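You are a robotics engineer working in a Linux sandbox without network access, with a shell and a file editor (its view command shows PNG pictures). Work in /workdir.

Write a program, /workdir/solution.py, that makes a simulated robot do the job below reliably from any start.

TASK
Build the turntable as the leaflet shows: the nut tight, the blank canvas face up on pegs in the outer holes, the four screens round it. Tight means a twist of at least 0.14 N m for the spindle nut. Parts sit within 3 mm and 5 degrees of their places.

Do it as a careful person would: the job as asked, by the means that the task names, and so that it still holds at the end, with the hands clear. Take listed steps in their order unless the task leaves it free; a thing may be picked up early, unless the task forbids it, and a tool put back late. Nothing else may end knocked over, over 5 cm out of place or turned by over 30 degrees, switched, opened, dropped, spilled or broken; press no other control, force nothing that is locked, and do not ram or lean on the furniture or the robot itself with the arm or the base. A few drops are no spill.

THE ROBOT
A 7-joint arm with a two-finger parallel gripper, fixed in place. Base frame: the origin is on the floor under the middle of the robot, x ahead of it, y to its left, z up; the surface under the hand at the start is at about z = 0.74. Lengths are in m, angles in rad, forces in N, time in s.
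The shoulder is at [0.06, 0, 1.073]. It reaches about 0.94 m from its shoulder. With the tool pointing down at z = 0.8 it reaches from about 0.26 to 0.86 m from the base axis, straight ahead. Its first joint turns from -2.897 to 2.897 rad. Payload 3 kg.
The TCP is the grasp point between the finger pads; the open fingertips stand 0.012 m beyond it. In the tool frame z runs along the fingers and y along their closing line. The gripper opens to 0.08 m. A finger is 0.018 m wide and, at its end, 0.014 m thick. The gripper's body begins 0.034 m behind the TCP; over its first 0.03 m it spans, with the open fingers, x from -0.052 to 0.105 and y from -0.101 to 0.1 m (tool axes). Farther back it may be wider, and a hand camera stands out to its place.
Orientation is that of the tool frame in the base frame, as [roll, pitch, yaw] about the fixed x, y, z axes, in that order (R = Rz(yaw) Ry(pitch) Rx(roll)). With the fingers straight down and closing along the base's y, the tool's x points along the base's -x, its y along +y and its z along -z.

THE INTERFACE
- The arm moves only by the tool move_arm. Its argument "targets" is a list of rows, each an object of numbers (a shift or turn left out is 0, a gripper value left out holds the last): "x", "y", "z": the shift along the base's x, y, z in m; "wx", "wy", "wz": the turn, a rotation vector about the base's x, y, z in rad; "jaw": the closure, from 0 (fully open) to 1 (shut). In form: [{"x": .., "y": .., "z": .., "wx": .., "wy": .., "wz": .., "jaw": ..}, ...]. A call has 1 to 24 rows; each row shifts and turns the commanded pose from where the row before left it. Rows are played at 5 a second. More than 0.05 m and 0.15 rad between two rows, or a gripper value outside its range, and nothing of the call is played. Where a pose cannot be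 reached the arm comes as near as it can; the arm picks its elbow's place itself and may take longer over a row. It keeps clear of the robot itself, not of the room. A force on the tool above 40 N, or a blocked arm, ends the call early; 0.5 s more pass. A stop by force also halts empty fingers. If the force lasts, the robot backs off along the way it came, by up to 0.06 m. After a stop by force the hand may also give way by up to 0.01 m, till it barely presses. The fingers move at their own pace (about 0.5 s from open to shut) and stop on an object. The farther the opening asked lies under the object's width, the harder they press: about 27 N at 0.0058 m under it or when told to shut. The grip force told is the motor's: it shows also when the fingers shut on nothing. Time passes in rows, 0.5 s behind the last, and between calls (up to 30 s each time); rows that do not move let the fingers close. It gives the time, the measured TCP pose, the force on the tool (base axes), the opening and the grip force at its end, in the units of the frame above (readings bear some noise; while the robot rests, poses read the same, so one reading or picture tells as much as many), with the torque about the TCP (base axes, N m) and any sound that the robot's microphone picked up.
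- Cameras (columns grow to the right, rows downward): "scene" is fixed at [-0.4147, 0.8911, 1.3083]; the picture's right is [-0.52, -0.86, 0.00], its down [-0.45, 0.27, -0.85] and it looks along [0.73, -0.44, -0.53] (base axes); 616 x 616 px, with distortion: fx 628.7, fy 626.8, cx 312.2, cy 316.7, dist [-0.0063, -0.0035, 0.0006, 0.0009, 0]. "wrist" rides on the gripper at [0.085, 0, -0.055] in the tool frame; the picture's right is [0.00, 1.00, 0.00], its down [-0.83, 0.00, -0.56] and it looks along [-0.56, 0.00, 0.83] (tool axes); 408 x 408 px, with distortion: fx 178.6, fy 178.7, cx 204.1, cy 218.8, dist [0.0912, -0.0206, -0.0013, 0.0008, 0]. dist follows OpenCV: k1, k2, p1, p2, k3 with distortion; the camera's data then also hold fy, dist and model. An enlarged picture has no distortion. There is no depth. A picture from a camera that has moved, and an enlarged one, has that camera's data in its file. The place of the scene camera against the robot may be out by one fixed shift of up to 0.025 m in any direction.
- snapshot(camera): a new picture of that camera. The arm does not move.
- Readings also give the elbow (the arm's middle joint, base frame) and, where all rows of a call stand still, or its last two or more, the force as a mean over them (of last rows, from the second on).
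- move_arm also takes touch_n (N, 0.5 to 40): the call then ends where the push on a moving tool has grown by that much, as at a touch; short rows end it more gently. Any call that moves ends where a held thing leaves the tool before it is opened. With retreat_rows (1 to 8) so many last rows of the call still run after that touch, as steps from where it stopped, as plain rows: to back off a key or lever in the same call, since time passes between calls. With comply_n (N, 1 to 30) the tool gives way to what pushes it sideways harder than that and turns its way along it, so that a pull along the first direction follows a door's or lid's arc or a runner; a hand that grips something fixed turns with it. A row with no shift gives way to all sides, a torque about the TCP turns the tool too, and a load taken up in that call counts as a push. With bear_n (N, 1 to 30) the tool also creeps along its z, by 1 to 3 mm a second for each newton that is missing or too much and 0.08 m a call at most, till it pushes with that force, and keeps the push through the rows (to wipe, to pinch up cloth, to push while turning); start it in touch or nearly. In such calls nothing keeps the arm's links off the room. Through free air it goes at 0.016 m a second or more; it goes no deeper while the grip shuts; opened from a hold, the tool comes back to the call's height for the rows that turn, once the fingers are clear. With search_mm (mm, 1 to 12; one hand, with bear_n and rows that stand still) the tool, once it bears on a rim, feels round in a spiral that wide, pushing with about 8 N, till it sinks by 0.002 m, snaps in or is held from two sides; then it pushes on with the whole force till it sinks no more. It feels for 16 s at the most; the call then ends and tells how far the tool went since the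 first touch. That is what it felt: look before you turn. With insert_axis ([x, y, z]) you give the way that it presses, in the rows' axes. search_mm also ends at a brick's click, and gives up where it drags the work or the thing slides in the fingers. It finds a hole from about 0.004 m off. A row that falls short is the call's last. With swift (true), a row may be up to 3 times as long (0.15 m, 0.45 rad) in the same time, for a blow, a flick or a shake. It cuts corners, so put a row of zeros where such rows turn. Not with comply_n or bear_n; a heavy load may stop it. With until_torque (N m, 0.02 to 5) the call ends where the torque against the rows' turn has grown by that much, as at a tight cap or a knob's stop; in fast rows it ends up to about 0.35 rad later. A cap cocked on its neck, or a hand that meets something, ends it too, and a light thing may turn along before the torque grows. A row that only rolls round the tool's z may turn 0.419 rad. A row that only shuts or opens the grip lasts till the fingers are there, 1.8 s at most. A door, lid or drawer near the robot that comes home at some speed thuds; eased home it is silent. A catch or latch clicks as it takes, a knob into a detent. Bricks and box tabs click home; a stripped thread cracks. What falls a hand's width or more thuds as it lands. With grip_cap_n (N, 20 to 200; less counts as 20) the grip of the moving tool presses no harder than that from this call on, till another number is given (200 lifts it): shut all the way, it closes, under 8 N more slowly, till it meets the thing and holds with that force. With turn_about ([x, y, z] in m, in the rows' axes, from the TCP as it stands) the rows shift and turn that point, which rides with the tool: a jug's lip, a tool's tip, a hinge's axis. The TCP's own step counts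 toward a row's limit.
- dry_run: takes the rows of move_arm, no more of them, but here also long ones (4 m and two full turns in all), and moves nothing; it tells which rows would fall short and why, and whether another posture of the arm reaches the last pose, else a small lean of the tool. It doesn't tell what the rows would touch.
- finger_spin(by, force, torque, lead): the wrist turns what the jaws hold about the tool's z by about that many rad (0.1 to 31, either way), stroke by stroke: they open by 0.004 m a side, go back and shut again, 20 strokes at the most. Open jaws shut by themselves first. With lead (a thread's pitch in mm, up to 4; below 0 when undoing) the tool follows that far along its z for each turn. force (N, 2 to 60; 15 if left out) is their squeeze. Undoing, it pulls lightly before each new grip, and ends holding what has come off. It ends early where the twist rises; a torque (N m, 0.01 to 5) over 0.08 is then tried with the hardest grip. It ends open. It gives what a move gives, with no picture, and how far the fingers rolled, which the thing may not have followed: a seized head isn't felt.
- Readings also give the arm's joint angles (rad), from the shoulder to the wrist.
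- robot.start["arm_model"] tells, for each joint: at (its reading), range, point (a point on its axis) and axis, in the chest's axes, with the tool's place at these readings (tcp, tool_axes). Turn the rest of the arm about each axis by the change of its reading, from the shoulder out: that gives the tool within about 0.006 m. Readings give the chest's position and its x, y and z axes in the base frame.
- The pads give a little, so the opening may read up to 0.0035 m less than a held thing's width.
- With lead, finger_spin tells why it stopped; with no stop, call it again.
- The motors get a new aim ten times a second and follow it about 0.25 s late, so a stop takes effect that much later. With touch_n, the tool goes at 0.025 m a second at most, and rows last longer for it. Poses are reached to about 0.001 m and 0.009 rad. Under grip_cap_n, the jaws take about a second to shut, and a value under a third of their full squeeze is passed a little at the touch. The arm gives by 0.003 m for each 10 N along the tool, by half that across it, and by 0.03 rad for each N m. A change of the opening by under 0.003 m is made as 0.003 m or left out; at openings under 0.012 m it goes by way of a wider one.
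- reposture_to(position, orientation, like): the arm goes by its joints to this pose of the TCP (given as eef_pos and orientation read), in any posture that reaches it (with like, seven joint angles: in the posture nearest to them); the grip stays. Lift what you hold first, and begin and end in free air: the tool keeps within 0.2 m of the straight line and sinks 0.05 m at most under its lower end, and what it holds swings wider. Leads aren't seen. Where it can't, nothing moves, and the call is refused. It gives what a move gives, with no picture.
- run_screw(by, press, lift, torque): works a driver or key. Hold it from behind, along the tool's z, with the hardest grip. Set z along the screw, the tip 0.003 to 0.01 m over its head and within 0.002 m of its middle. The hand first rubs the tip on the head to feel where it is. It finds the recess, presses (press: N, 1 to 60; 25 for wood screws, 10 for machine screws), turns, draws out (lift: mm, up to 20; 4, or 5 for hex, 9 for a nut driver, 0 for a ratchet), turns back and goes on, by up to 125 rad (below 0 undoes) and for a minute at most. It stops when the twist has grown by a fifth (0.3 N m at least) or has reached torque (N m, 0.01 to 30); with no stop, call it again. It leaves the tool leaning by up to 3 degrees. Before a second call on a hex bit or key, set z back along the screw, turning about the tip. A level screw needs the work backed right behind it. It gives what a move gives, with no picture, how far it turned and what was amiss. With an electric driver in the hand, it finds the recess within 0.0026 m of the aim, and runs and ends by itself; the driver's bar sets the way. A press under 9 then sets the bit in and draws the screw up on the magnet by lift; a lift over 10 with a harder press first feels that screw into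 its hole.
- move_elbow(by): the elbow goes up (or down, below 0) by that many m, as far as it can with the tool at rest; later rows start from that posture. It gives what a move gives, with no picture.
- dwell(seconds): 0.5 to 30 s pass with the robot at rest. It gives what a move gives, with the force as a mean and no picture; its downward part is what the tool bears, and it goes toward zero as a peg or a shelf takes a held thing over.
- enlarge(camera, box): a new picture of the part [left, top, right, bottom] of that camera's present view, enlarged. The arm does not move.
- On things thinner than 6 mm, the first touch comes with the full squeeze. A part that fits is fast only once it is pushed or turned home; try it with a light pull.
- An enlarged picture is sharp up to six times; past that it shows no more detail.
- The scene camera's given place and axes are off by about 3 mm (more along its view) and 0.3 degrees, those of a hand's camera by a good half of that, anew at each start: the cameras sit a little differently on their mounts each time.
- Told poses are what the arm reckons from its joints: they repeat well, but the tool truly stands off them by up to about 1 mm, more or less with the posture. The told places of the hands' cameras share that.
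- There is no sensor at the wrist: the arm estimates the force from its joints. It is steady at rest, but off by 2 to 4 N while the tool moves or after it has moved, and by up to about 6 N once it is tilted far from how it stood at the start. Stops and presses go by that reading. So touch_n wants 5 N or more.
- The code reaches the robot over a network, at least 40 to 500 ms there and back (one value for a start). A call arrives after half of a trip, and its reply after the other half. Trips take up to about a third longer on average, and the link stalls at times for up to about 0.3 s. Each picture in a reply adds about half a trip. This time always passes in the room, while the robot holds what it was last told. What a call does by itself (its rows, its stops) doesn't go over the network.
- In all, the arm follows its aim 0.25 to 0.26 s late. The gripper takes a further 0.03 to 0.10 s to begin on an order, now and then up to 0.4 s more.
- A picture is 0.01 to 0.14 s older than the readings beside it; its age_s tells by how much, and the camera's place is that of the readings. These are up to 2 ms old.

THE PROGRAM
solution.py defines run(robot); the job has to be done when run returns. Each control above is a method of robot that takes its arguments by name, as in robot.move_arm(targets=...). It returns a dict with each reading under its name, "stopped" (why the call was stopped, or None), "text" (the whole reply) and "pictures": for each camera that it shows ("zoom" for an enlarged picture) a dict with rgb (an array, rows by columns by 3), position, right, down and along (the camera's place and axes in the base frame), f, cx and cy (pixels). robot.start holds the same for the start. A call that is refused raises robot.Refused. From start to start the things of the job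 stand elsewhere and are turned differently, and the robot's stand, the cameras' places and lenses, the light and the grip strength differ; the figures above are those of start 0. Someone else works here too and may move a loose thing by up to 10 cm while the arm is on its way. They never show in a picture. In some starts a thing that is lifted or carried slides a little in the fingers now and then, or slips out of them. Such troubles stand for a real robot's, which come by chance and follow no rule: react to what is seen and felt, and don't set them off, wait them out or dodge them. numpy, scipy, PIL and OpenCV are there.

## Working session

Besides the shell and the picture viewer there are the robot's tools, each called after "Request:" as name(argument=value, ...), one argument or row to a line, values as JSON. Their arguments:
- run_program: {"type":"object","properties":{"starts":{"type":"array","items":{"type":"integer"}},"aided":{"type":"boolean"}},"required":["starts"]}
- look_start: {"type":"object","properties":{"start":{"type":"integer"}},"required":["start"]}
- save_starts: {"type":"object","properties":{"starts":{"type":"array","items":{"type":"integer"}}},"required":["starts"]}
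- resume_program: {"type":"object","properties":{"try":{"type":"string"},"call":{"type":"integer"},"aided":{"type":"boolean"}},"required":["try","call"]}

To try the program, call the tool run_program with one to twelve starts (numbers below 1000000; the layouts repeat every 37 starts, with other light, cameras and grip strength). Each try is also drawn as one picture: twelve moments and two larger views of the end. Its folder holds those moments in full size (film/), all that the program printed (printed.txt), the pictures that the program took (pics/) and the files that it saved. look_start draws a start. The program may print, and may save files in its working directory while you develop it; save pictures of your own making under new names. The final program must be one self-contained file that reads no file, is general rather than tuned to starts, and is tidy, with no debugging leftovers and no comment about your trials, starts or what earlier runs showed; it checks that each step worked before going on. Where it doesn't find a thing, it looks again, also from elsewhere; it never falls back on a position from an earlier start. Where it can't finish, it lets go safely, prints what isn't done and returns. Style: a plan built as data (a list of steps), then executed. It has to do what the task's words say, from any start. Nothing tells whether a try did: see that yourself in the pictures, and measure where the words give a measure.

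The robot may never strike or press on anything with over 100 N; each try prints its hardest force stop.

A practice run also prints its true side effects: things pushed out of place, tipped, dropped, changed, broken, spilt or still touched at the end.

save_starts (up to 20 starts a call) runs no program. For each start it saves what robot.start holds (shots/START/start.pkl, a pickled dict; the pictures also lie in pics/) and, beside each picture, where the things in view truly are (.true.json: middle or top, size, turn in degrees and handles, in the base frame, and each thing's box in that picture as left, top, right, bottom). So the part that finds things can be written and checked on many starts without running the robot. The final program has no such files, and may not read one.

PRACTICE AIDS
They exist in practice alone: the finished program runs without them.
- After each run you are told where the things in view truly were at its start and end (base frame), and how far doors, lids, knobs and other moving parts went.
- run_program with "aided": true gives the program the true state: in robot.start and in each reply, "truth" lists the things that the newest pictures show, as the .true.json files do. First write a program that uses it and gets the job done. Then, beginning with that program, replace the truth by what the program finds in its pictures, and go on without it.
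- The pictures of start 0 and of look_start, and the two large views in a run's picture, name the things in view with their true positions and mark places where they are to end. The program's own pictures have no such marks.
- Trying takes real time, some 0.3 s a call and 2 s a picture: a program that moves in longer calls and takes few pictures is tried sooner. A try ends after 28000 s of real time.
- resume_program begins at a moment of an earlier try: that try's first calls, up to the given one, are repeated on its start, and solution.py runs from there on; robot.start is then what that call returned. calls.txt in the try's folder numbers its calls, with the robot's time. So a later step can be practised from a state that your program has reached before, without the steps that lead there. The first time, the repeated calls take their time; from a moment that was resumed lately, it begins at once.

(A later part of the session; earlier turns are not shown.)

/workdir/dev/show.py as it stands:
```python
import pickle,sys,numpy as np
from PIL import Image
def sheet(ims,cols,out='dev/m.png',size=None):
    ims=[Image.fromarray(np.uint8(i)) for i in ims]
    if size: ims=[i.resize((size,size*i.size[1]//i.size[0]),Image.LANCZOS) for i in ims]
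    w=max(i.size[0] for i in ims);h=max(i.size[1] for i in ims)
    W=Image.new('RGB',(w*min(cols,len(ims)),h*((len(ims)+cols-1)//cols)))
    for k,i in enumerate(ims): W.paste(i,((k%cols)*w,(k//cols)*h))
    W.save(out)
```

```bash
cd /workdir && cat src/h_building.py src/i_canvas.py src/j_screens.py src/z_run.py; cat dev/hook.py dev/resume.py dev/sumrun.py; cat /tmp/t_can.py
```

```text
# ---------------------------------------------------------------- the turntable

SPINDLE_TOP = 72 * MM
ASIDE = 0.06


class Builder(Worker):
    """The steps of the leaflet."""

    def need(self, name, seats=()):
        """The part that is to go to one of the seats next."""
        self.errand = family(name), seats
        if name not in self.things:
            raise Trouble(f"the {name} is not found")
        return self.things[name]

    def arrived(self, thing, seats, within=4 * MM):
        """Whether the last look over the table found the part in one of its seats; if so, it is mounted."""
        for seat in seats:
            if not differ(thing.pose, seat, 0, within):
                thing.pose, thing.astray = flat(*at(seat), yaw_of(thing.pose)), False
                self.mounted.append(thing.name)
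                return True
        return False

    def measure_camera(self):
        """Measures how the camera sits on the hand."""
        error, share = camera_error(self.arm.finger_pictures())
        if share < 0.25:
            raise Trouble("the fingers are not seen clearly")
        self.arm.error = error

    def find_all(self):
        if not self.mounted:
            self.look_over_table()

    def measure_base(self):
        base = self.need("base")
        headings = yaw_of(base.pose) + np.arange(4) * np.pi / 2
        self.visit(*[pointing_down(at(base.pose) + 0.19 * UP, heading) for heading in headings])
        pictures = [self.arm.picture(carry(base.pose, post) + 0.03 * UP, 0.045) for post in grid(*[(-0.12, 0.12)] * 2, (0,))]
        self.locate(base, pictures, leeway(base), least=0.2)

    def aim_by(self, guide, seat):
        """Measures a mounted part anew, for a seat that goes along with it."""
        relative, turns = inv(guide.pose) @ seat, guide.name in self.turning()

        def aim(pictures):
            points = corners(guide) if turns else carry(guide.pose, [(0, 0, 0.04), (0, 0, SPINDLE_TOP)])
            middle = at(guide.pose @ relative)
            pictures.append(self.picture(np.clip(points, middle - 0.07, middle + 0.07), 8 * MM if turns else 14 * MM))
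            if turns and len(pictures) == 1:
                self.follow_turn(pictures[0])
            self.locate(guide, pictures, np.r_[1.5 * MM, 1.5 * MM, 0.4 * MM, 0, 0, 0.03 * turns],
                        3 * MM * (len(pictures) == 1), least=0.22)
            return guide.pose @ relative
        return aim

    def seat(self, stance, entry, aim, aside=0.0, beyond=2.5 * MM, short=2 * MM):
        """Lowers the load till it is at most so short of its seat, with new looks if it is held up."""
        for _ in range(3):
            seat = self.bring(stance, entry, aim, aside)
            left = self.lower(seat, beyond)
            if left > short:
                left = self.lower(seat, beyond, force=12)
            if left < short:
                return seat
            self.arm.go(shift(z=entry + 0.02 - left) @ self.arm.tool, speed=0.04)
        raise Trouble(f"the {self.load.thing.name} does not go home")

    def sits(self, thing, seat, play=0.0, within=2.2 * MM):
        """Whether a picture shows the thing in the seat; play is how far it may lie to the side."""
        seen = Thing(thing.name, thing.shape, seat)
        picture = self.arm.picture(corners(seen) if play else extent(seen))
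        others = [t for t in self.around(seen) if t is not thing]
        if play:
            snap(seen, [picture], others, play, play * 8, blur=2.5)
        spread = np.r_[MM + play, MM + play, 2 * MM, 0.02, 0.02, 0.04 * bool(kind_of(thing.name).period)]
        share = fit(seen, [picture], spread, others)
        off = untwist(inv(seat) @ seen.pose)
        return share > 0.38 and np.linalg.norm(off[:3]) < within and np.linalg.norm(off[3:]) < 4 * DEG

    def confirm(self, thing, **tolerance):
        """Checks that a thing sits where it was put, from up to three sides, and counts it as mounted."""
        thing.astray = False
        self.mounted.append(thing.name)
        for aside in (0, 0.03, -0.06):
            self.arm.go(shift(z=abs(aside) / 2) @ self.arm.tool @ shift(y=aside))
            if aside and thing.name in self.turning():
                self.follow_turn(self.picture(corners(thing), 0.04))
            if self.sits(thing, thing.pose, **tolerance):
                return
        self.mounted.remove(thing.name)
        raise Trouble(f"the {thing.name} does not sit right")

    def thread_on(self, name, height, guide="spindle", quarters=(0,), drop=0.0):
        """Puts a part on the spindle, at a height over the table, turned by quarters from its guide.

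        It is let go so far above its seat as drop tells, where the spindle stops the hand.
        """
        axle, guide = self.things["spindle"].pose, self.things[guide]
        seats = [flat(*at(axle) + height * UP, yaw_of(guide.pose) + k * np.pi / 2) for k in quarters]
        thing = self.need(name, seats)
        if not self.arrived(thing, seats):
            stance = self.fetch(thing, [shift(z=drop) @ seat for seat in seats])
            aim = self.aim_by(guide, stance.pose)
            seat = self.seat(stance, SPINDLE_TOP - height - drop, aim, ASIDE, 0 if drop else 2.5 * MM)
            self.release(shift(z=-drop) @ seat)
            self.confirm(thing)

    def tighten_nut(self, torque):
        """Sets the nut on the thread, unless it is there already, and spins it down."""
        arm, spindle = self.arm, self.things["spindle"]
        start, home = (spindle.pose @ shift(z=SPINDLE_TOP - depth * MM) for depth in (1, 8))
        nut = self.need("nut", [start, home])
        upright = [grip for grip in grips_for(nut) if grip.pose[2, 2] < -0.9999]
        if np.linalg.norm(at(nut.pose) - at(start @ shift(z=-3 * MM))) < 8 * MM:
            self.approach(nut, upright[0], self.stance_at([nut.pose], nut, upright[0]))
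        else:
            stance = self.fetch(nut, [start], upright)
            self.seat(stance, MM, self.aim_by(spindle, stance.pose), ASIDE)
            self.load = None
        nut.pose = spindle.pose @ shift(z=SPINDLE_TOP - 8 * MM)
        for _ in range(6):
            stopped = arm.note(arm.robot.finger_spin(by=20, force=15, torque=torque, lead=1.25))
            if stopped and "torque asked" in stopped:
                break
        else:
            raise Trouble("the nut does not get tight")
        arm.go(shift(z=0.045) @ arm.tool)
        self.confirm(nut)

    def holes(self):
        """The outer holes of the cross that have no peg yet, as the arm and the peg's pose in its frame."""
        seats = [(self.things[name], shift(x, 0, 24 * MM)) for name in ("yellow arm", "orange arm") for x in (-0.08, 0.08)]
        pegs = [at(self.things[name].pose) for name in PEGS if name in self.mounted]
        return [(bar, hole) for bar, hole in seats if all(np.linalg.norm(at(bar.pose @ hole) - peg) > 0.03 for peg in pegs)]

    def insert_peg(self):
        """Puts a peg in a free hole: one that lies first, else one that is easy to take."""
        holes = self.holes()
        seats = [bar.pose @ hole for bar, hole in holes]
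        loose = sorted(set(PEGS) - set(self.mounted))
        pegs = [self.need(name, seats) for name in [name for name in loose if name in self.things] or loose]
        if not any(self.arrived(peg, seats) for peg in pegs):
            pegs.sort(key=lambda peg: not lies(peg))
            plans = ((peg, self.room(peg).transfer(peg, seats, self.arm.joints)) for peg in pegs)
            peg = next((peg for peg, plan in plans if plan and plan[1].cost < 4), pegs[0])
            stance = self.fetch(peg, seats)
            self.release(self.seat(stance, 13 * MM, self.aim_by(holes[stance.goal][0], stance.pose), beyond=1.5 * MM))
            self.confirm(peg)

    def see_cross(self):
        """Looks down on the cross; returns the turn that would bring it square to the base."""
        base = self.things["base"].pose
        self.look_down()
        self.follow_turn(self.picture(carry(base, box((-100, 100), (-100, 100), (40, 90)))))
        return wrap(yaw_of(base) - yaw_of(self.things["yellow arm"].pose), np.pi / 2)

    def square_cross(self):
        """Turns the cross square to the base, with a peg loosely between the fingers."""
        arm, axle = self.arm, self.things["spindle"].pose
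        for _ in range(3):
            angle = self.see_cross()
            if abs(angle) < 2.5 * DEG:
                return
            tools = [self.things["yellow arm"].pose @ turn(z=k * np.pi / 2) @ pointing_down((-0.089, 0, 0.026), heading)
                     for k in range(4) for heading in (0, np.pi)]
            arm.jaws(0.04)
            self.visit(*[shift(z=0.07) @ tool for tool in tools])
            tool = min(tools, key=lambda tool: np.linalg.norm(shift(z=0.07) @ tool - arm.tool))
            changes = [axle @ turn(z=share * angle) @ inv(axle) for share in np.linspace(0, 1, 6)[1:]]
            arm.go(tool, MM, touch_n=7)
            arm.jaws(25.5 * MM)
            arm.move(*[change @ tool for change in changes], speed=0.02, touch_n=10)
            self.shift_all(self.turning(), changes[-1])
            arm.jaws(0.04)
            arm.go(shift(z=0.07) @ arm.tool)
        raise Trouble("the cross does not get square to the base")

    def back_off(self):
        """Takes the hand up from whatever it was at."""
        arm, load = self.arm, self.load
        if load and not self.holds():
            load.thing.pose, self.load = beneath(arm.tool @ inv(load.grip.pose), load.source), None
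        if not self.load:
            arm.jaws(max(arm.width, 0.011) + 4 * MM)
        arm.go(shift(z=0.06) @ arm.tool, speed=0.05)

    def recover(self, attempt):
        """Frees the hand and looks over the table again, each time from elsewhere; a screen stays in the hand."""
        self.back_off()
        if self.load and self.load.thing.shape is not SCREEN:
            self.put_back()
        if not self.load:
            self.look_over_table(attempt * 11 * DEG)

    def let_go(self):
        """Leaves the hand empty and clear: the load goes back where it came from, or else down where it is."""
        for action in (self.back_off, lambda: self.load and self.put_back(), self.set_down_here):
            with contextlib.suppress(Trouble, self.arm.robot.Refused):
                action()

    def set_down_here(self):
        if self.load:
            self.arm.move(moved_to(self.arm.tool, (*at(self.arm.tool)[:2], TABLE + 0.015)), speed=0.03, touch_n=6)
            self.release(self.load.source)


# ---------------------------------------------------------------- the canvas

STAND_EDGE = shift(65 * MM), 19 * DEG


def side_grip(side):
    """The tool in the canvas's frame: from -x, off the middle, with the camera looking at that corner."""
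    return from_axes((0, side, 0), (0, 0, side), (1, 0, 0), (-63 * MM, side * 49 * MM, CANVAS_THICK / 2))


def peg_line(grip):
    """The line on which a tipped canvas touches the two pegs that are farthest from the hand."""
    return turn(z=-np.sign(grip[1, 3]) * np.pi / 4) @ shift(60.5 * MM), 21 * DEG


def tipped(rest, hinge, share=1.0):
    """A canvas tipped from its rest by a share of the angle; a hinge is a frame and an angle about its y."""
    frame, angle = hinge
    return rest @ frame @ turn(y=share * angle) @ inv(frame)


def tipping(rest, hinge, grip, count=18):
    """The hand's poses and openings from beside a level canvas to a flat grip on the tipped one.

    The gripper's body is too wide for a level grip so near the table. So the hand comes in steeply,
    and flattens as its lower pad raises the canvas's edge.
    """
    below = -np.sign(grip[2, 1])

    def hand(share, drop=0.0, slack=2.5 * MM):
        pitch = (1 - share) * 45 * DEG
        opening = (CANVAS_THICK + 18 * MM * np.sin(pitch) + slack) / np.cos(pitch)
        heel = tipped(rest, hinge, share) @ grip @ shift(0, below * CANVAS_THICK / 2, -6 * MM)
        return shift(z=-drop) @ heel @ turn(x=-below * pitch) @ shift(0, -below * opening / 2, 6 * MM), opening

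    under, wide = hand(0, 4 * MM, 12 * MM)
    outside = shift(*-28 * MM * rest[:3, 0]) @ under
    return [(outside, wide), (under, wide), hand(0, 2 * MM, 7 * MM), *map(hand, np.linspace(0, 1, count))]


class CanvasLayer(Builder):
    """Takes the canvas from its stand to the pegs."""

    def way_cost(self, rest, hinge, grip, near):
        """What a tipping way costs, and the postures above its open and its shut end."""
        room, way = self.room(self.things["canvas"]), tipping(rest, hinge, grip, 4)
        tools = [shift(z=HOVER) @ way[0][0], *[tool for tool, _ in way], shift(z=HOVER) @ way[-1][0]]
        crowded = crowding(np.min([room.hand_gaps([tool], opening, opening, RISE[:1])[0] for tool, opening in way], axis=0))
        cost, posture = room.reach(tools, near) if np.isfinite(crowded) else (np.inf, None)
        return crowded + cost, posture

    def canvas_seat(self, quarters):
        return self.things["yellow arm"].pose @ flat(0, 0, 34 * MM, quarters * np.pi / 2)

    def plan_canvas(self):
        """The best way to take the canvas: its pose, the grip, the arm's posture and the side of the cross."""
        plans, near = [], self.arm.joints
        for grip in map(side_grip, (-1, 1)):
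            puts = [self.way_cost(self.canvas_seat(k), peg_line(grip), grip, near)[0] for k in range(4)]
            for rest in (self.stand_pose() @ turn(z=k * np.pi) for k in range(2)):
                cost, posture = self.way_cost(rest, STAND_EDGE, grip, near)
                plans.append((cost + min(puts), rest, grip, posture, np.argmin(puts)))
        cost, *plan = min(plans, key=lambda plan: plan[0])
        if np.isinf(cost):
            raise Trouble("there is no way to take the canvas")
        return plan

    def take_canvas(self, canvas, grip, posture):
        arm, pictures = self.arm, []
        arm.jaws(tipping(canvas.pose, STAND_EDGE, grip)[0][1])
        self.travel(posture)
        for height, within in ((HOVER, 8 * MM), (0.04, 2 * MM)):
            arm.go(shift(z=height) @ tipping(canvas.pose, STAND_EDGE, grip)[0][0], 10 * MM)
            pictures.append(arm.picture(corners(canvas)))
            self.locate(canvas, pictures, leeway(canvas), within)
        (outside, _), (under, _), *raising = tipping(canvas.pose, STAND_EDGE, grip)
        arm.go(outside, MM, touch_n=8)
        arm.go(under, MM, touch_n=8)
        arm.follow(raising, touch_n=15)
        arm.jaws(0, grip_cap_n=40)
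        if not CANVAS_THICK / 2 < arm.width < CANVAS_THICK + 3 * MM:
            raise Trouble("the fingers did not get the canvas")
        self.load = Load(canvas, Grip(grip, arm.width, 0.02), canvas.pose)
        arm.go(shift(z=0.05) @ arm.tool, speed=0.05)

    def level_canvas(self, seat, hinge):
        """Sets the tipped canvas on its hinge line, lets it down and draws the fingers out."""
        arm, load = self.arm, self.load
        if self.lower(seat, 0, force=6) > 5 * MM:
< truncated lines 301-307 >
...z=0.07) @ arm.tool)

    def lay_canvas(self):
        seats = [self.canvas_seat(0)]
        arm, canvas = self.arm, self.need("canvas", seats)
        if self.arrived(canvas, seats, 8 * MM):
            return
        canvas.pose, grip, posture, quarters = self.plan_canvas()
        self.take_canvas(canvas, grip, posture)
        rest, hinge = self.canvas_seat(quarters), peg_line(grip)
        seat, posture = tipped(rest, hinge), self.way_cost(rest, hinge, grip, arm.joints)[1]
        stance = Stance(0, seat, arm.chain.solve(shift(z=HOVER) @ seat @ grip, posture)[0], 0)
        guide = self.things[("orange arm", "yellow arm")[quarters % 2]]
        self.level_canvas(self.bring(stance, 16 * MM, self.aim_by(guide, seat)), hinge)
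        self.mounted.append("canvas")

    def put_back(self):
        load = self.load
        if load.thing.shape is not CANVAS:
            return super().put_back()
        seat = tipped(load.source, STAND_EDGE)
        self.visit(shift(z=HOVER) @ seat @ load.grip.pose)
        self.arm.go(shift(z=0.02) @ seat @ load.grip.pose, FINE)
        return self.level_canvas(seat, STAND_EDGE)

    def nudge(self, side):
        """Pushes the canvas's -x side into line, with a finger on either side of the peg."""
        arm = self.arm
        tools = [side @ pointing_down((-84.1 * MM, 0, 16 * MM), heading) for heading in (0, np.pi)]
        back = shift(*-12 * MM * side[:3, 0])
        self.visit(*[shift(z=0.06) @ back @ tool for tool in tools])
        tool = min(tools, key=lambda tool: -tool[:3, 0] @ arm.tool[:3, 0])
        arm.go(back @ tool, FINE, touch_n=7)
        arm.move(tool, speed=0.02, touch_n=7)
        arm.go(back @ arm.tool)
        arm.go(shift(z=0.06) @ arm.tool)

    def centre_canvas(self):
        canvas = self.things["canvas"]
        self.arm.jaws(0.07)
        self.see_cross()
        if not self.sits(canvas, canvas.pose, play=7 * MM, within=1.7 * MM):
            for k in range(4):
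                self.nudge(self.canvas_seat(k))
            self.see_cross()
            if not self.sits(canvas, canvas.pose, play=7 * MM, within=2.5 * MM):
                raise Trouble("the canvas does not sit right")


# ---------------------------------------------------------------- the screens

BASE_SLOTS = [turn(z=k * np.pi / 2) @ shift(0, 124.2 * MM, 14 * MM) for k in range(4)]
POST_HEIGHT = 50 * MM


class ScreenSetter(CanvasLayer):
    """Takes the screens from their rack to the slots of the base."""

    def find_screens(self):
        """Tells the screens in the rack apart, from close above it."""
        rack = self.need("rack")
        self.visit(*[rack.pose @ turn(z=a) @ pointing_down((x, 0, 0.2), 0) for a in (0, np.pi) for x in (-0.05, -0.1)])
        pictures = [self.arm.picture(corners(rack), 0.04)]
        self.locate(rack, pictures, leeway(rack), 0.045)
        rack.shape = RACK
        self.things.update({name: Thing(name, SCREEN, rack.pose @ slot) for name, slot in zip(SCREENS, RACK_SLOTS)})

    def aim_at_slot(self, seat):
        base = self.things["base"]
        relative = inv(base.pose) @ seat

        def aim(pictures):
            posts = carry(base.pose @ relative, grid((-0.124, 0.124), (0,), (0, POST_HEIGHT)))
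            pictures += [self.picture(posts, 0.02), self.picture(posts[:2], 0.02)]
            self.locate(base, pictures, np.r_[1.5 * MM, 1.5 * MM, 0.4 * MM, 0, 0, 0.005],
                        3 * MM * (len(pictures) == 2))
            return base.pose @ relative
        return aim

    def set_screen(self, name):
        """Lowers a screen into free slots; one that left the fingers over its slots is only looked at."""
        base, screen = self.things["base"], self.need(name)
        standing = [at(self.things[other].pose) for other in SCREENS if other in self.mounted]
        seats = [base.pose @ slot for slot in BASE_SLOTS]
        seats = [seat for seat in seats if all(np.linalg.norm(at(seat) - other) > 0.05 for other in standing)]
        home = self.things["rack"].pose @ RACK_SLOTS[SCREENS.index(name)]
        below = min([home, *seats], key=lambda seat: np.linalg.norm((at(seat) - at(screen.pose))[:2]))
        if self.load or below is home:
            screen.pose = home @ shift(np.clip(carry(inv(home), at(screen.pose))[0], -0.02, 0.02))
            stance = self.fetch(screen, seats)
            aim = self.aim_at_slot(stance.pose)
            self.release(self.seat(stance, POST_HEIGHT + 4 * MM, aim, beyond=8 * MM, short=12 * MM))
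            self.arm.go(shift(*0.5 * (at(base.pose) - at(screen.pose))[:2], 0.04) @ self.arm.tool)
        else:
            screen.pose = below
            self.look_down(0.25)
        self.confirm(screen, play=2.5 * MM, within=5 * MM)

    def inspect(self):
        """Looks once more at the canvas and the screens, and takes the hand away."""
        self.arm.jaws(0.08)
        self.look_down(0.3)
        wrong = [name for name in ("canvas", *SCREENS)
                 if not self.sits(self.things[name], self.things[name].pose, play=2.5 * MM, within=5 * MM)]
        if wrong:
            raise Trouble("not seen in place: " + ", ".join(wrong))


PLAN = [
    ("measure the camera", Builder.measure_camera, {}),
    ("find the parts", Builder.find_all, {}),
    ("measure the base", Builder.measure_base, {}),
    ("slide ring on the spindle", Builder.thread_on, dict(name="slide ring", height=14 * MM, drop=19 * MM)),
    ("hub on the ring", Builder.thread_on, dict(name="hub", height=26 * MM)),
    ("yellow arm in the hub", Builder.thread_on, dict(name="yellow arm", height=40 * MM, guide="hub", quarters=(0, 1))),
    ("orange arm across it", Builder.thread_on, dict(name="orange arm", height=40 * MM, guide="yellow arm", quarters=(1,))),
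    ("collar on the cross", Builder.thread_on, dict(name="collar", height=54 * MM)),
    ("nut tight", Builder.tighten_nut, dict(torque=0.2)),
    *[(f"peg {k} in an outer hole", Builder.insert_peg, {}) for k in (1, 2, 3, 4)],
    ("cross square to the base", Builder.square_cross, {}),
    ("canvas on the pegs", CanvasLayer.lay_canvas, {}),
    ("canvas between the cones", CanvasLayer.centre_canvas, {}),
    ("cross still square", Builder.square_cross, {}),
    ("measure the base again", Builder.measure_base, {}),
    ("find the screens", ScreenSetter.find_screens, {}),
    *[(f"{name} in its slots", ScreenSetter.set_screen, dict(name=name)) for name in SCREENS],
    ("last look", ScreenSetter.inspect, {}),
]
ATTEMPTS = 5


def run(robot):
    builder = ScreenSetter(robot)
    for index, (title, step, arguments) in enumerate(PLAN):
        for attempt in range(ATTEMPTS):
            try:
                if attempt:
                    builder.recover(attempt - 1)
                step(builder, **arguments)
                break
            except (Trouble, robot.Refused) as trouble:
                print(f"{title}: {trouble}")
        else:
            builder.let_go()
            print("Not done: " + "; ".join(title for title, _, _ in PLAN[index:]))
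            return


# ---- development hook
import pickle, time, traceback, sys
LOG = []; FITS = []; TAG = ['']; EXTRA = {}; TRACE = []; LAST = {}
def trace(*a): TRACE.append(f"{LAST.get('t',0):6.1f} c{LAST.get('n',0)} " + ' '.join(str(x) for x in a))
class Spy:
    def __init__(s, r): s.r = r; s.start = r.start; s.Refused = r.Refused
    def __getattr__(s, n):
        def call(**k):
            r = getattr(s.r, n)(**k); LAST['n'] = LAST.get('n', 0) + 1; LAST['t'] = r.get('time_s', LAST.get('t', 0))
            if r.get('truth'): LAST['truth'] = r['truth']
            odd = {a: b for a, b in r.items() if b and a not in ('time_s','eef_pos','orientation','force','torque','width','finger_force','joint angles','elbow','chest position','chest axes','text','pictures','truth','mean force','mean torque','stops so far') and not a.startswith(('joints allow','stopped in row'))}
            if odd.get('stopped'): odd['stopped'] = odd['stopped'][:60]
            if odd: trace('   ', n, odd, 'tcp', np.round(r.get('eef_pos', 0), 4), 'F', r.get('force'), 'w', r.get('width'))
            return r
        return call
_crop = Arm.crop
def _logged(self, middle, size):
    p = _crop(self, middle, size); p.n = len(LOG); p.truth = LAST.get('truth')
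    LOG.append(dict(rgb=cv2.imencode('.png', np.uint8(p.rgb))[1], f=p.f, centre=p.centre, tool=p.tool, mount=p.mount, opening=p.opening, error=self.error, q=self.joints, tag=TAG[0], truth=p.truth))
    return p
Arm.crop = _logged
_fit = fit
def fit(thing, pictures, spread, others=(), axes=None, **k):
    before = thing.pose; sh = _fit(thing, pictures, spread, others, axes, **k)
    who = sys._getframe(1).f_code.co_name
    if who == 'fit_resting': who = sys._getframe(2).f_code.co_name
    if who not in ('settle', 'find_in_hand'): report(who, thing, before, pictures, sh, others, axes)
    return sh
_fih = find_in_hand
def find_in_hand(thing, picture):
    before = thing.pose; sh = _fih(thing, picture); report('see_load', thing, before, [picture], sh, (), picture.tool); return sh
def report(who, thing, before, pictures, sh, others, axes):
    if 1:
        who = sys._getframe(4).f_code.co_name if who == 'locate' else who
        W = LAST['b'].things.get(thing.name); ref = W.pose if W is not None and W is not thing else before
        if who == 'see_load': ref = pictures[-1].tool @ inv(LAST['b'].load.grip.pose)
        F = axes if who == 'see_load' else moved_to(axes if axes is not None else np.eye(4), at(ref)); d = untwist(inv(F) @ thing.pose @ inv(ref) @ F)
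        tr = ''
        if pictures[-1].truth:
            c = carry(thing.pose, (thing.shape.corners.min(0) + thing.shape.corners.max(0)) / 2)
            t = min(pictures[-1].truth, key=lambda t: np.linalg.norm(c - t['centre']))
            if thing.name != 'spindle': tr = f"| true-est {((t['centre'] - c) * 1e3).round(1)} tilt {t['tilt']}"
        trace(f'{who} {thing.name} p{pictures[-1].n} sh {sh:.2f} d', (d[:3] * 1e3).round(1), (d[3:] / DEG).round(1), 'at', at(thing.pose).round(4), tr)
        FITS.append(dict(who=who, solids=thing.shape.solids if thing.name == 'canvas' else None, name=thing.name, pose=thing.pose, ref=ref, pics=[p.n for p in pictures], share=sh, others=[(t.name, t.pose) for t in others]))
def _wrap(cls, name, after=None):
    f = getattr(cls, name)
    def g(self, *a, **k):
        LAST['b'] = self; TAG[0] = name
        try: r = f(self, *a, **k)
        except Trouble as e: trace('!!', name, e); raise
        if after: trace(name, after(self, r, *a, **k))
        return r
    setattr(cls, name, g)
_wrap(Worker, '__init__')
_wrap(Worker, 'look_over_table', lambda b, r, *a: ' '.join(f"{n}{'(L)' * int(lies(t))}{'(A)' * int(t.astray)}{at(t.pose)[:3 if t.astray else 2].round(3)}" for n, t in b.things.items() if n not in b.mounted))
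_wrap(Worker, 'lower', lambda b, r, *a, **k: f'left {r*1e3:.1f}')
_wrap(Worker, 'take', lambda b, r, t, g, s: f'{t.name} lean {np.arctan2(-g.pose[2,0],-g.pose[2,2])/DEG:.0f} cost {s.cost:.1f} w {b.arm.width} F {b.arm.reply["finger_force"]}')
_wrap(CanvasLayer, 'take_canvas', lambda b, *a: f'w {b.arm.width} F {b.arm.reply["finger_force"]}')
for _n in ('travel', 'release', 'move_aside'): _wrap(Worker, _n)
_wrap(CanvasLayer, 'nudge', lambda b, *a: f'F {b.arm.reply["force"]}')
_ft = Worker.follow_turn
def _follow(self, picture, *a):
    y = yaw_of(self.things['hub'].pose) if 'hub' in self.mounted else None; _ft(self, picture, *a)
    if y is not None:
        t = [t['yaw'] for t in picture.truth or [] if t['name'] in ('yellow arm' if 'yellow arm' in self.mounted else 'hub')]; z = yaw_of(self.things['hub'].pose)
        trace(f"follow p{picture.n} by {wrap(z - y) / DEG:.1f} off base {wrap(z - yaw_of(self.things['base'].pose), np.pi / 2) / DEG:.1f} err {wrap(t[0] * DEG - z, np.pi / 2) / DEG if t else 0:.1f}")
Worker.follow_turn = _follow
_run = run
def run(robot):
    np.set_printoptions(precision=4, suppress=True, linewidth=170)
    t0 = time.process_time()
    try: _run(Spy(robot))
    except BaseException: trace(traceback.format_exc()); print(traceback.format_exc()[-600:])
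    finally:
        trace('cpu', time.process_time() - t0)
        b = LAST['b']
        pickle.dump(dict(log=LOG, fits=FITS, things=[(n, t.pose) for n, t in b.things.items()], mounted=b.mounted, **EXTRA), open('log.pkl', 'wb')); open('trace.txt', 'w').write('\n'.join(TRACE) + '\n')

def restore(robot, run, cls):
    import pickle
    D = pickle.load(open(f'/workdir/runs/{run}/log.pkl', 'rb')); b = cls(robot)
    b.arm.error = D['log'][-1]['error']; b.mounted = D['mounted']
    SH = lambda n: {'spindle': SPINDLE, 'stand': STAND, 'screen': SCREEN, 'rack': RACK}.get(n.rstrip(' 1234')) or kind_of(n).shape
    b.things = {n: Thing(n, SH(n), T) for n, T in D['things']}
    return b
# usage: sumrun.py NNN : notable lines of each try
import glob,sys,re
for d in sorted(glob.glob(f'/workdir/runs/{sys.argv[1]}*')):
    print('==',d.split('/')[-1]); n=0
    for l in open(d+'/trace.txt'):
        m=re.search(r'(\w+) ([a-z 0-9]+) p\d+ sh ([\d.]+) d \[(.*?)\] \[(.*?)\]',l); show=False
        if m:
            t=[abs(float(x)) for x in m[4].split()]; r=[abs(float(x)) for x in m[5].split()]
            n+=m[1]=='see_load'
            show=float(m[3])<.36 or (m[1]=='see_load' and (max(t)>1.8 or max(r)>1.5)) or (m[1] in('aim','sits') and (max(t)>2.5 or max(r)>2.5) and m[2]!='canvas') or max(t)>6
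            l=re.sub(r' at \[.*?\]','',l)
        elif ' follow p' in l: show=max(abs(float(x)) for x in re.findall(r'(?:by|base|err) (-?[\d.]+)',l))>2.4
        elif 'lower left' in l: show=float(l.split()[-1])>1.8
        elif 'stopped' in l: show='changed by as much' not in l and 'torque asked' not in l; l=l.replace("move_arm {'stopped': ",'')
        elif '!!' in l or 'Error' in l or 'cpu' in l or 'move_aside' in l: show=True
        if show: print(re.sub(r' +',' ',l.strip())[:150])
exec(open('dev/V.py').read())
SH=lambda n:{'spindle':SPINDLE,'stand':STAND,'rack':RACK}.get(n) or kind_of(n).shape
for run in ('028_start8','028_start3','028_start17','028_start5'):
    D=pickle.load(open(f'runs/{run}/log.pkl','rb')); W={n:Thing(n,SH(n),T) for n,T in D['things'] if not n.startswith('screen') and n!='canvas'}
    R=Room(None,list(W.values()))
    for f in [f for f in D['fits'] if f['who']=='see_load' and f['name']=='canvas'][1::2]:
        tool=D['log'][f['pics'][-1]]['tool']; g=inv(f['pose'])@tool
        k=min(range(4),key=lambda k:abs(wrap(yaw_of(W['yellow arm'].pose)+k*np.pi/2-yaw_of(f['pose'])))); rest=W['yellow arm'].pose@flat(0,0,.034,k*np.pi/2)
        print(run,at(g)*1e3)
        for G,nm in ((side_grip(np.sign(g[1,3])),'nominal'),(g,'real')):
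          for a in (21,24,27):
            if nm=='nominal' and a>21: continue
            h=(peg_line(G)[0],a*DEG); way=tipping(rest,h,G,7)
            gp=np.array([R.hand_gaps([t],o,o,RISE[:1])[0] for t,o in way]); print('   ',nm,a,'min over way per box',(gp.min(0)*1e3).clip(-99,99).round(1),'per step',(gp.min(1)*1e3).round(1))
```

```bash
cd /workdir && ls; ls tries 2>/dev/null | tail -20; ls dev
```

```text
__pycache__
dev
pics
runs
shots
solution.py
src
start0
L.py
V.py
blob.py
build.sh
e1.py
e2.py
e3.py
e4.py
e5.py
e6.py
e7.py
e8.py
e9.py
f1.py
fits.py
hook.py
kin.py
lib0.py
m.png
m2.png
meas.py
mont.py
plot.py
resume.py
shapefit.py
sheet0.png
sheet18.png
sheet27.png
sheet36.png
sheet9.png
show.py
sub.py
sumrun.py
t.py
t1.py
t2.py
t3.py
t4.py
t5.py
t6.py
t_find.py
t_hand.py
t_plan.py
t_scr.py
t_stray.py
tab.py
tab.txt
```

```bash
cd /workdir && sed -n 62,100p src/i_canvas.py; cat dev/V.py; grep -n "canvas" runs/028_start8/trace.txt | cut -c1-210 | head -60
```

```text
            for rest in (self.stand_pose() @ turn(z=k * np.pi) for k in range(2)):
                cost, posture = self.way_cost(rest, STAND_EDGE, grip, near)
                plans.append((cost + min(puts), rest, grip, posture, np.argmin(puts)))
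        cost, *plan = min(plans, key=lambda plan: plan[0])
        if np.isinf(cost):
            raise Trouble("there is no way to take the canvas")
        return plan

    def take_canvas(self, canvas, grip, posture):
        arm, pictures = self.arm, []
        arm.jaws(tipping(canvas.pose, STAND_EDGE, grip)[0][1])
        self.travel(posture)
        for height, within in ((HOVER, 8 * MM), (0.04, 2 * MM)):
            arm.go(shift(z=height) @ tipping(canvas.pose, STAND_EDGE, grip)[0][0], 10 * MM)
            pictures.append(arm.picture(corners(canvas)))
            self.locate(canvas, pictures, leeway(canvas), within)
        (outside, _), (under, _), *raising = tipping(canvas.pose, STAND_EDGE, grip)
        arm.go(outside, MM, touch_n=8)
        arm.go(under, MM, touch_n=8)
        arm.follow(raising, touch_n=15)
        arm.jaws(0, grip_cap_n=40)
        if not CANVAS_THICK / 2 < arm.width < CANVAS_THICK + 3 * MM:
            raise Trouble("the fingers did not get the canvas")
        self.load = Load(canvas, Grip(grip, arm.width, 0.02), canvas.pose)
        arm.go(shift(z=0.05) @ arm.tool, speed=0.05)

    def level_canvas(self, seat, hinge):
        """Sets the tipped canvas on its hinge line, lets it down and draws the fingers out."""
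        arm, load = self.arm, self.load
        if self.lower(seat, 0, force=6) > 5 * MM:
            raise Trouble("the canvas is held up")
        rest = seat @ inv(tipped(np.eye(4), hinge))
        (outside, _), *way = tipping(rest, hinge, load.grip.pose)
        load.thing.pose, self.load = rest, None
        arm.follow(way[::-1], touch_n=15)
        arm.go(outside, touch_n=8)
        arm.go(shift(z=0.07) @ arm.tool)

    def lay_canvas(self):
import glob,pickle,sys,time,os,json
sys.path.insert(0,'/workdir/dev')
from show import sheet
for f in sorted(glob.glob('/workdir/src/[a-y]_*.py')): exec(compile(open(f).read(),f,'exec'))
np.set_printoptions(precision=4,suppress=True,linewidth=170)
def mkpic(e,error=None):
    p=Picture.__new__(Picture)
    p.rgb=np.float32(cv2.imdecode(e['rgb'],1)); p.f=e['f']; p.centre=e['centre']; p.tool=e['tool']; p.mount=e['mount']; p.opening=e['opening']; p._tensors={}; p.held=[]
    p.correct(e['error'] if error is None else error); p.tag=e['tag']; p.q=e['q']; return p
def load(run):
    D=pickle.load(open(glob.glob(f'/workdir/runs/{run}/log.pkl')[0],'rb')); E=D['log'][-1]['error']
    return [mkpic(e,E) for e in D['log']],D
def draw(pic,things,others=(),k=2,gain=1,crop=None):
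    im=cv2.resize(np.uint8(np.clip(255*(pic.rgb/255)**(1/gain),0,255)),None,fx=k,fy=k,interpolation=cv2.INTER_CUBIC)
    for t in things:
        pts,n=outline(t,pic,others,spacing=5)
        for u in (pic.project(pts)+.5)*k-.5: cv2.circle(im,tuple(np.int32(u*16)),14,(0,255,255),-1,cv2.LINE_AA,4)
    return im
def true_thing(t):
    n=t['name']; c=t['centre']; y=t['yaw']*DEG
    S={'turntable base':BASE,'slide ring':RING,'hub':HUB,'yellow arm':YELLOW,'orange arm':ORANGE,'brass collar':COLLAR,'spindle nut':NUT,'canvas peg':PEG,'blank canvas':CANVAS,'splash screen':SCREEN}[n]
    if n=='canvas peg': return Thing(n,S,flat(*c,y-np.pi/2)@turn(y=np.pi/2) if t['tilt']>45 else flat(*c,y))
    return Thing(n,S,flat(c[0],c[1],t['foot_top_z'][0],y))
def truths(s): return [true_thing(t) for t in json.load(open(f'/workdir/shots/{s%37}/pics/000_scene.true.json'))['things']]
1:  20.4 c41 look_over_table canvas[0.177 0.594] leaflet[0.53  0.619] holder[0.648 0.28 ] rack[0.06  0.711] yellow arm[0.596 0.152] orange arm[0.808 0.242] hub[0.405 0.179] slide ring[0.456 0.266] nut[0.657 0.0
23: 116.7 c133 look_over_table leaflet[0.53  0.619] holder[0.648 0.28 ] stand[0.177 0.594] canvas[0.177 0.594] rack[0.06  0.711] yellow arm[0.596 0.153] orange arm[0.808 0.242] nut[0.657 0.06 ] collar[0.532 0.3
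30: 169.1 c181 look_over_table leaflet[0.53  0.619] holder[0.648 0.28 ] stand[0.177 0.594] canvas[0.177 0.594] rack[0.06  0.711] yellow arm[0.596 0.153] orange arm[0.808 0.242] nut[0.657 0.06 ] collar[0.532 0.3
148: 752.3 c498 take_canvas canvas p176 sh 0.77 d [ 1.5 -0.1 -1.2] [ 0.   0.  -0.1] at [0.1784 0.5951 0.7888] | true-est [0.6 0.9 0.7] tilt 0
149: 753.9 c500 take_canvas canvas p177 sh 0.76 d [-0.1 -0.1 -0.9] [0. 0. 0.] at [0.1784 0.595  0.7891] | true-est [0.6 1.  0.4] tilt 0
150: 766.3 c505 take_canvas w 0.0123 F 34.2
151: 771.2 c509 see_load canvas p178 sh 0.72 d [-2.6  0.2 -4.3] [-0.   3.2 -0.1] at [0.3369 0.418  0.891 ] | true-est [0.  2.8 1.1] tilt 21
154: 773.8 c512 see_load canvas p180 sh 0.79 d [-0.1 -0.   0.1] [-0.  0.  0.] at [0.3382 0.4188 0.862 ] | true-est [0.7 3.  1.1] tilt 21
158: 811.9 c556 look_over_table leaflet[0.53  0.619] holder[0.648 0.28 ] stand[0.178 0.595] rack[0.06  0.711] canvas[0.178 0.595]
159: 825.9 c560 take_canvas canvas p206 sh 0.82 d [ 4.5  2.  -1.1] [0.  0.  1.3] at [0.18   0.5995 0.7889] | true-est [1.  1.5 0.6] tilt 0
160: 827.5 c562 take_canvas canvas p207 sh 0.80 d [ 0.1  0.  -1.1] [0. 0. 0.] at [0.1801 0.5996 0.7889] | true-est [0.9 1.4 0.6] tilt 0
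161: 842.4 c569 take_canvas w 0.0124 F 33.8
162: 847.3 c573 see_load canvas p208 sh 0.74 d [-5.8  0.2 -5.3] [-0.1  4.4 -0.2] at [0.3376 0.4195 0.891 ] | true-est [0.3 1.3 1.1] tilt 21
165: 849.9 c576 see_load canvas p210 sh 0.76 d [-0.  0.  0.] [-0.  0. -0.] at [0.3385 0.419  0.8611] | true-est [0.4 0.8 1. ] tilt 21
169: 888.4 c623 look_over_table leaflet[0.53  0.619] holder[0.648 0.28 ] stand[0.18 0.6 ] rack[0.06  0.711] canvas[0.18 0.6 ]
170: 902.0 c627 take_canvas canvas p236 sh 0.82 d [ 5.8  1.8 -1.2] [0.  0.  0.3] at [0.1828 0.605  0.7888] | true-est [0.2 1.  0.7] tilt 0
171: 903.6 c629 take_canvas canvas p237 sh 0.79 d [ 0. -0. -1.] [ 0.  0. -0.] at [0.1828 0.605  0.789 ] | true-est [0.2 1.  0.5] tilt 0
172: 917.0 c635 take_canvas w 0.0123 F 34.4
173: 922.9 c640 see_load canvas p238 sh 0.72 d [-4.8  0.3 -1. ] [-0.1  6.4 -0.2] at [0.3391 0.4144 0.8902] | true-est [0.8 3.5 1.9] tilt 21
176: 925.5 c643 see_load canvas p240 sh 0.78 d [-0. -0.  0.] [-0. -0.  0.] at [0.3386 0.4185 0.8617] | true-est [0.3 3.3 1.4] tilt 21
180: 963.2 c686 look_over_table leaflet[0.53  0.619] holder[0.648 0.28 ] stand[0.183 0.605] rack[0.06  0.711] canvas[0.183 0.605]
181: 977.4 c690 take_canvas canvas p266 sh 0.81 d [ 5.7  3.8 -1.2] [-0.   0.   3.3] at [0.1837 0.6118 0.7888] | true-est [0.3 1.2 0.7] tilt 0
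182: 979.7 c692 take_canvas canvas p267 sh 0.79 d [ 0.  -0.  -1.1] [0. 0. 0.] at [0.1837 0.6118 0.7889] | true-est [0.3 1.2 0.6] tilt 0
183: 992.9 c698 take_canvas w 0.0123 F 34.3
184: 998.0 c702 see_load canvas p268 sh 0.75 d [-7.6  0.2  2.1] [-0.1  7.4 -0.2] at [0.344  0.4119 0.8885] | true-est [0.9 2.9 0.6] tilt 21
187:1000.7 c705 see_load canvas p270 sh 0.79 d [-0.  0. -0.] [-0.  0. -0.] at [0.3382 0.4194 0.8616] | true-est [0.8 2.5 1.5] tilt 21
```

```bash
cd /workdir && for d in runs/02[6-8]_*; do echo $d; grep -h "see_load canvas\|take_canvas w" $d/trace.txt | cut -c1-170 | head -3; done
```

```text
runs/026_start16
 590.4 c389 take_canvas w 0.0122 F 30.9
 595.2 c393 see_load canvas p122 sh 0.81 d [-1.6  0.1 -6.6] [-0.1  1.5 -0.2] at [0.4017 0.3768 0.8928] | true-est [ 0.2 -0.8 -0.7] tilt 21
 597.1 c396 see_load canvas p124 sh 0.80 d [-0.  0.  0.] [-0.   0.  -0.1] at [0.4047 0.3721 0.8617] | true-est [ 0.3 -0.1  0.3] tilt 21
runs/026_start17
runs/026_start36
 655.6 c377 take_canvas w 0.0125 F 24.0
 661.0 c381 see_load canvas p123 sh 0.75 d [-2.8  0.2 -5.5] [ 0.   2.8 -0.2] at [0.3381 0.3993 0.8928] | true-est [-1.1 -0.2  0.3] tilt 21
 663.5 c384 see_load canvas p125 sh 0.78 d [ 0.   0.  -0.7] [-0.1  0.   0. ] at [0.34   0.3976 0.8623] | true-est [-1.1 -0.5  0.7] tilt 21
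runs/026_start8
runs/027_start0
 678.9 c414 take_canvas w 0.0126 F 25.4
 684.0 c418 see_load canvas p126 sh 0.79 d [-5.   0.1 -2.2] [-0.1  3.3 -0.2] at [0.3757 0.4568 0.8911] | true-est [-1.8  1.3  1. ] tilt 21
 686.2 c421 see_load canvas p128 sh 0.81 d [0. 0. 0.] [-0.   0.1 -0.1] at [0.374  0.4567 0.862 ] | true-est [-2.   0.3  1. ] tilt 21
runs/027_start1
 697.1 c433 take_canvas w 0.0122 F 39.8
 702.2 c437 see_load canvas p149 sh 0.90 d [-4.2  0.2 -2.8] [-0.1  2.9 -0.2] at [0.2841 0.4861 0.8905] | true-est [-1.2 -0.   1.6] tilt 21
 704.5 c440 see_load canvas p151 sh 0.87 d [-0.1  0.   0.1] [-0.   0.  -0.1] at [0.2835 0.4852 0.8616] | true-est [-0.6 -0.2  1.4] tilt 21
runs/027_start10
 767.9 c414 take_canvas w 0.012 F 34.8
 773.5 c418 see_load canvas p126 sh 0.76 d [-0.9  0.1 -5.3] [-0.2  3.3 -0.1] at [0.3498 0.5097 0.8928] | true-est [0.1 2.5 0.3] tilt 21
 776.4 c421 see_load canvas p128 sh 0.73 d [-0.4  0.  -0.1] [ 0.  -0.5 -0. ] at [0.3537 0.5109 0.8624] | true-est [0.2 1.3 0.7] tilt 21
runs/027_start11
runs/027_start12
 819.2 c508 take_canvas w 0.0125 F 23.9
 824.5 c512 see_load canvas p180 sh 0.74 d [-2.2  0.1 -2.3] [-0.1  1.7 -0.1] at [0.2899 0.4969 0.8926] | true-est [-0.9  1.1  0.4] tilt 21
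 827.1 c515 see_load canvas p182 sh 0.68 d [-0.5 -0.   0.4] [-0.   1.4  0. ] at [0.2891 0.495  0.8624] | true-est [-1.1  2.1 -0.4] tilt 21
runs/027_start2
runs/027_start5
runs/027_start9
 693.8 c388 take_canvas w 0.0117 F 42.2
 699.0 c392 see_load canvas p123 sh 0.69 d [-2.1  0.2 -3.2] [ 0.   3.7 -0.1] at [0.5388 0.142  0.892 ] | true-est [3.1 2.3 0. ] tilt 21
 702.8 c396 see_load canvas p125 sh 0.72 d [-0.3  0.  -0.1] [-0.  -0.4 -0. ] at [0.5404 0.1435 0.8614] | true-est [2.6 1.8 0.7] tilt 21
runs/028_start11
 703.9 c412 take_canvas w 0.0119 F 37.0
 709.0 c416 see_load canvas p123 sh 0.66 d [-1.4  0.2 -5.5] [-0.1  2.6 -0.3] at [0.2752 0.4973 0.8927] | true-est [-1.3  2.5  0.4] tilt 21
 712.0 c419 see_load canvas p125 sh 0.70 d [-0. -0.  0.] [-0. -0.  0.] at [0.2785 0.4955 0.8616] | true-est [-1.5  2.4  0.5] tilt 21
runs/028_start15
 816.5 c485 take_canvas w 0.0121 F 31.8
 821.8 c489 see_load canvas p177 sh 0.76 d [-2.9  0.1 -7.4] [-0.2  2.3 -0.3] at [0.419  0.554  0.8932] | true-est [-1.1  1.8  0.9] tilt 21
 826.4 c493 see_load canvas p179 sh 0.80 d [ 0. -0.  0.] [ 0. -0. -0.] at [0.4224 0.5496 0.8619] | true-est [-0.5  1.2  0.2] tilt 21
runs/028_start17
 723.0 c411 take_canvas w 0.0122 F 35.5
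 728.3 c415 see_load canvas p127 sh 0.78 d [-3.2  0.2 -5.9] [-0.   2.9 -0.2] at [0.3222 0.3929 0.8931] | true-est [-0.2  0.   1. ] tilt 21
 731.6 c418 see_load canvas p129 sh 0.79 d [-0. -0. -0.] [-0.  0. -0.] at [0.3243 0.3909 0.8609] | true-est [-0.3  0.1  0.2] tilt 21
runs/028_start18
runs/028_start2
 719.8 c461 take_canvas w 0.0122 F 25.1
 724.9 c465 see_load canvas p156 sh 0.86 d [-2.3  0.2 -3.1] [-0.1  2.4 -0.2] at [0.4625 0.4631 0.8917] | true-est [-1.6 -0.  -0.6] tilt 21
 727.7 c468 see_load canvas p158 sh 0.85 d [-0. -0. -0.] [-0.  0. -0.] at [0.4617 0.4631 0.8614] | true-est [-0.8 -0.1 -0.3] tilt 21
runs/028_start3
 762.8 c444 take_canvas w 0.0123 F 33.0
 768.1 c448 see_load canvas p131 sh 0.71 d [-4.1  0.1 -1.8] [-0.   5.5 -0.1] at [0.3481 0.4651 0.8919] | true-est [-1.1  3.8 -0.9] tilt 21
 771.3 c451 see_load canvas p133 sh 0.77 d [-0.1  0.   0. ] [ 0. -0. -0.] at [0.3484 0.4689 0.8614] | true-est [-1.5  4.  -0.3] tilt 21
runs/028_start30
 644.8 c403 take_canvas w 0.0119 F 40.5
 649.7 c407 see_load canvas p123 sh 0.73 d [-3.4  0.2 -6.3] [-0.   2.5 -0.1] at [0.3654 0.5075 0.8921] | true-est [-0.5  1.4  1. ] tilt 21
 652.5 c410 see_load canvas p125 sh 0.75 d [ 0. -0. -0.] [-0.  0. -0.] at [0.3682 0.5038 0.8611] | true-est [-0.2  1.1  1. ] tilt 21
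runs/028_start31
 816.2 c420 take_canvas w 0.0123 F 25.0
 822.4 c424 see_load canvas p122 sh 0.74 d [-4.5  0.3 -2.4] [-0.1  2.5 -0.5] at [ 0.6404 -0.0272  0.8907] | true-est [-0.5  1.4  0.4] tilt 21
 826.2 c427 see_load canvas p124 sh 0.72 d [-0. -0.  0.] [-0.  0. -0.] at [ 0.6377 -0.0289  0.8619] | true-est [-0.8  1.1  0.1] tilt 21
runs/028_start32
 948.0 c470 take_canvas w 0.0119 F 39.6
 955.7 c475 see_load canvas p159 sh 0.83 d [-3.9  0.1 -5.8] [-0.2  2.6 -0.2] at [0.4151 0.4351 0.8921] | true-est [-1.2 -0.1  1. ] tilt 21
 959.9 c478 see_load canvas p161 sh 0.87 d [-0.  0. -0.] [ 0.  0. -0.] at [0.4163 0.4308 0.8621] | true-est [-1.3  0.3 -0.1] tilt 21
runs/028_start5
1069.8 c591 take_canvas w 0.0123 F 26.2
1076.4 c595 see_load canvas p232 sh 0.75 d [-3.5  0.2 -1.4] [-0.   3.6 -0.1] at [0.3607 0.4255 0.8914] | true-est [-0.7  2.4  0.6] tilt 21
1082.2 c599 see_load canvas p234 sh 0.80 d [ 0. -0. -0.] [ 0.  0. -0.] at [0.3595 0.4259 0.8617] | true-est [-0.6  2.   0.4] tilt 21
runs/028_start7
 669.0 c420 take_canvas w 0.0124 F 25.3
 675.8 c426 see_load canvas p127 sh 0.88 d [-1.5  0.2 -2.8] [-0.1  1.7 -0.2] at [0.3644 0.4029 0.8921] | true-est [-0.4 -0.  -0. ] tilt 21
 679.8 c430 see_load canvas p129 sh 0.89 d [ 0. -0. -0.] [-0.  0.  0.] at [0.3654 0.4021 0.8614] | true-est [-0.4 -0.3  0.7] tilt 21
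runs/028_start8
 766.3 c505 take_canvas w 0.0123 F 34.2
 771.2 c509 see_load canvas p178 sh 0.72 d [-2.6  0.2 -4.3] [-0.   3.2 -0.1] at [0.3369 0.418  0.891 ] | true-est [0.  2.8 1.1] tilt 21
 773.8 c512 see_load canvas p180 sh 0.79 d [-0.1 -0.   0.1] [-0.  0.  0.] at [0.3382 0.4188 0.862 ] | true-est [0.7 3.  1.1] tilt 21
```

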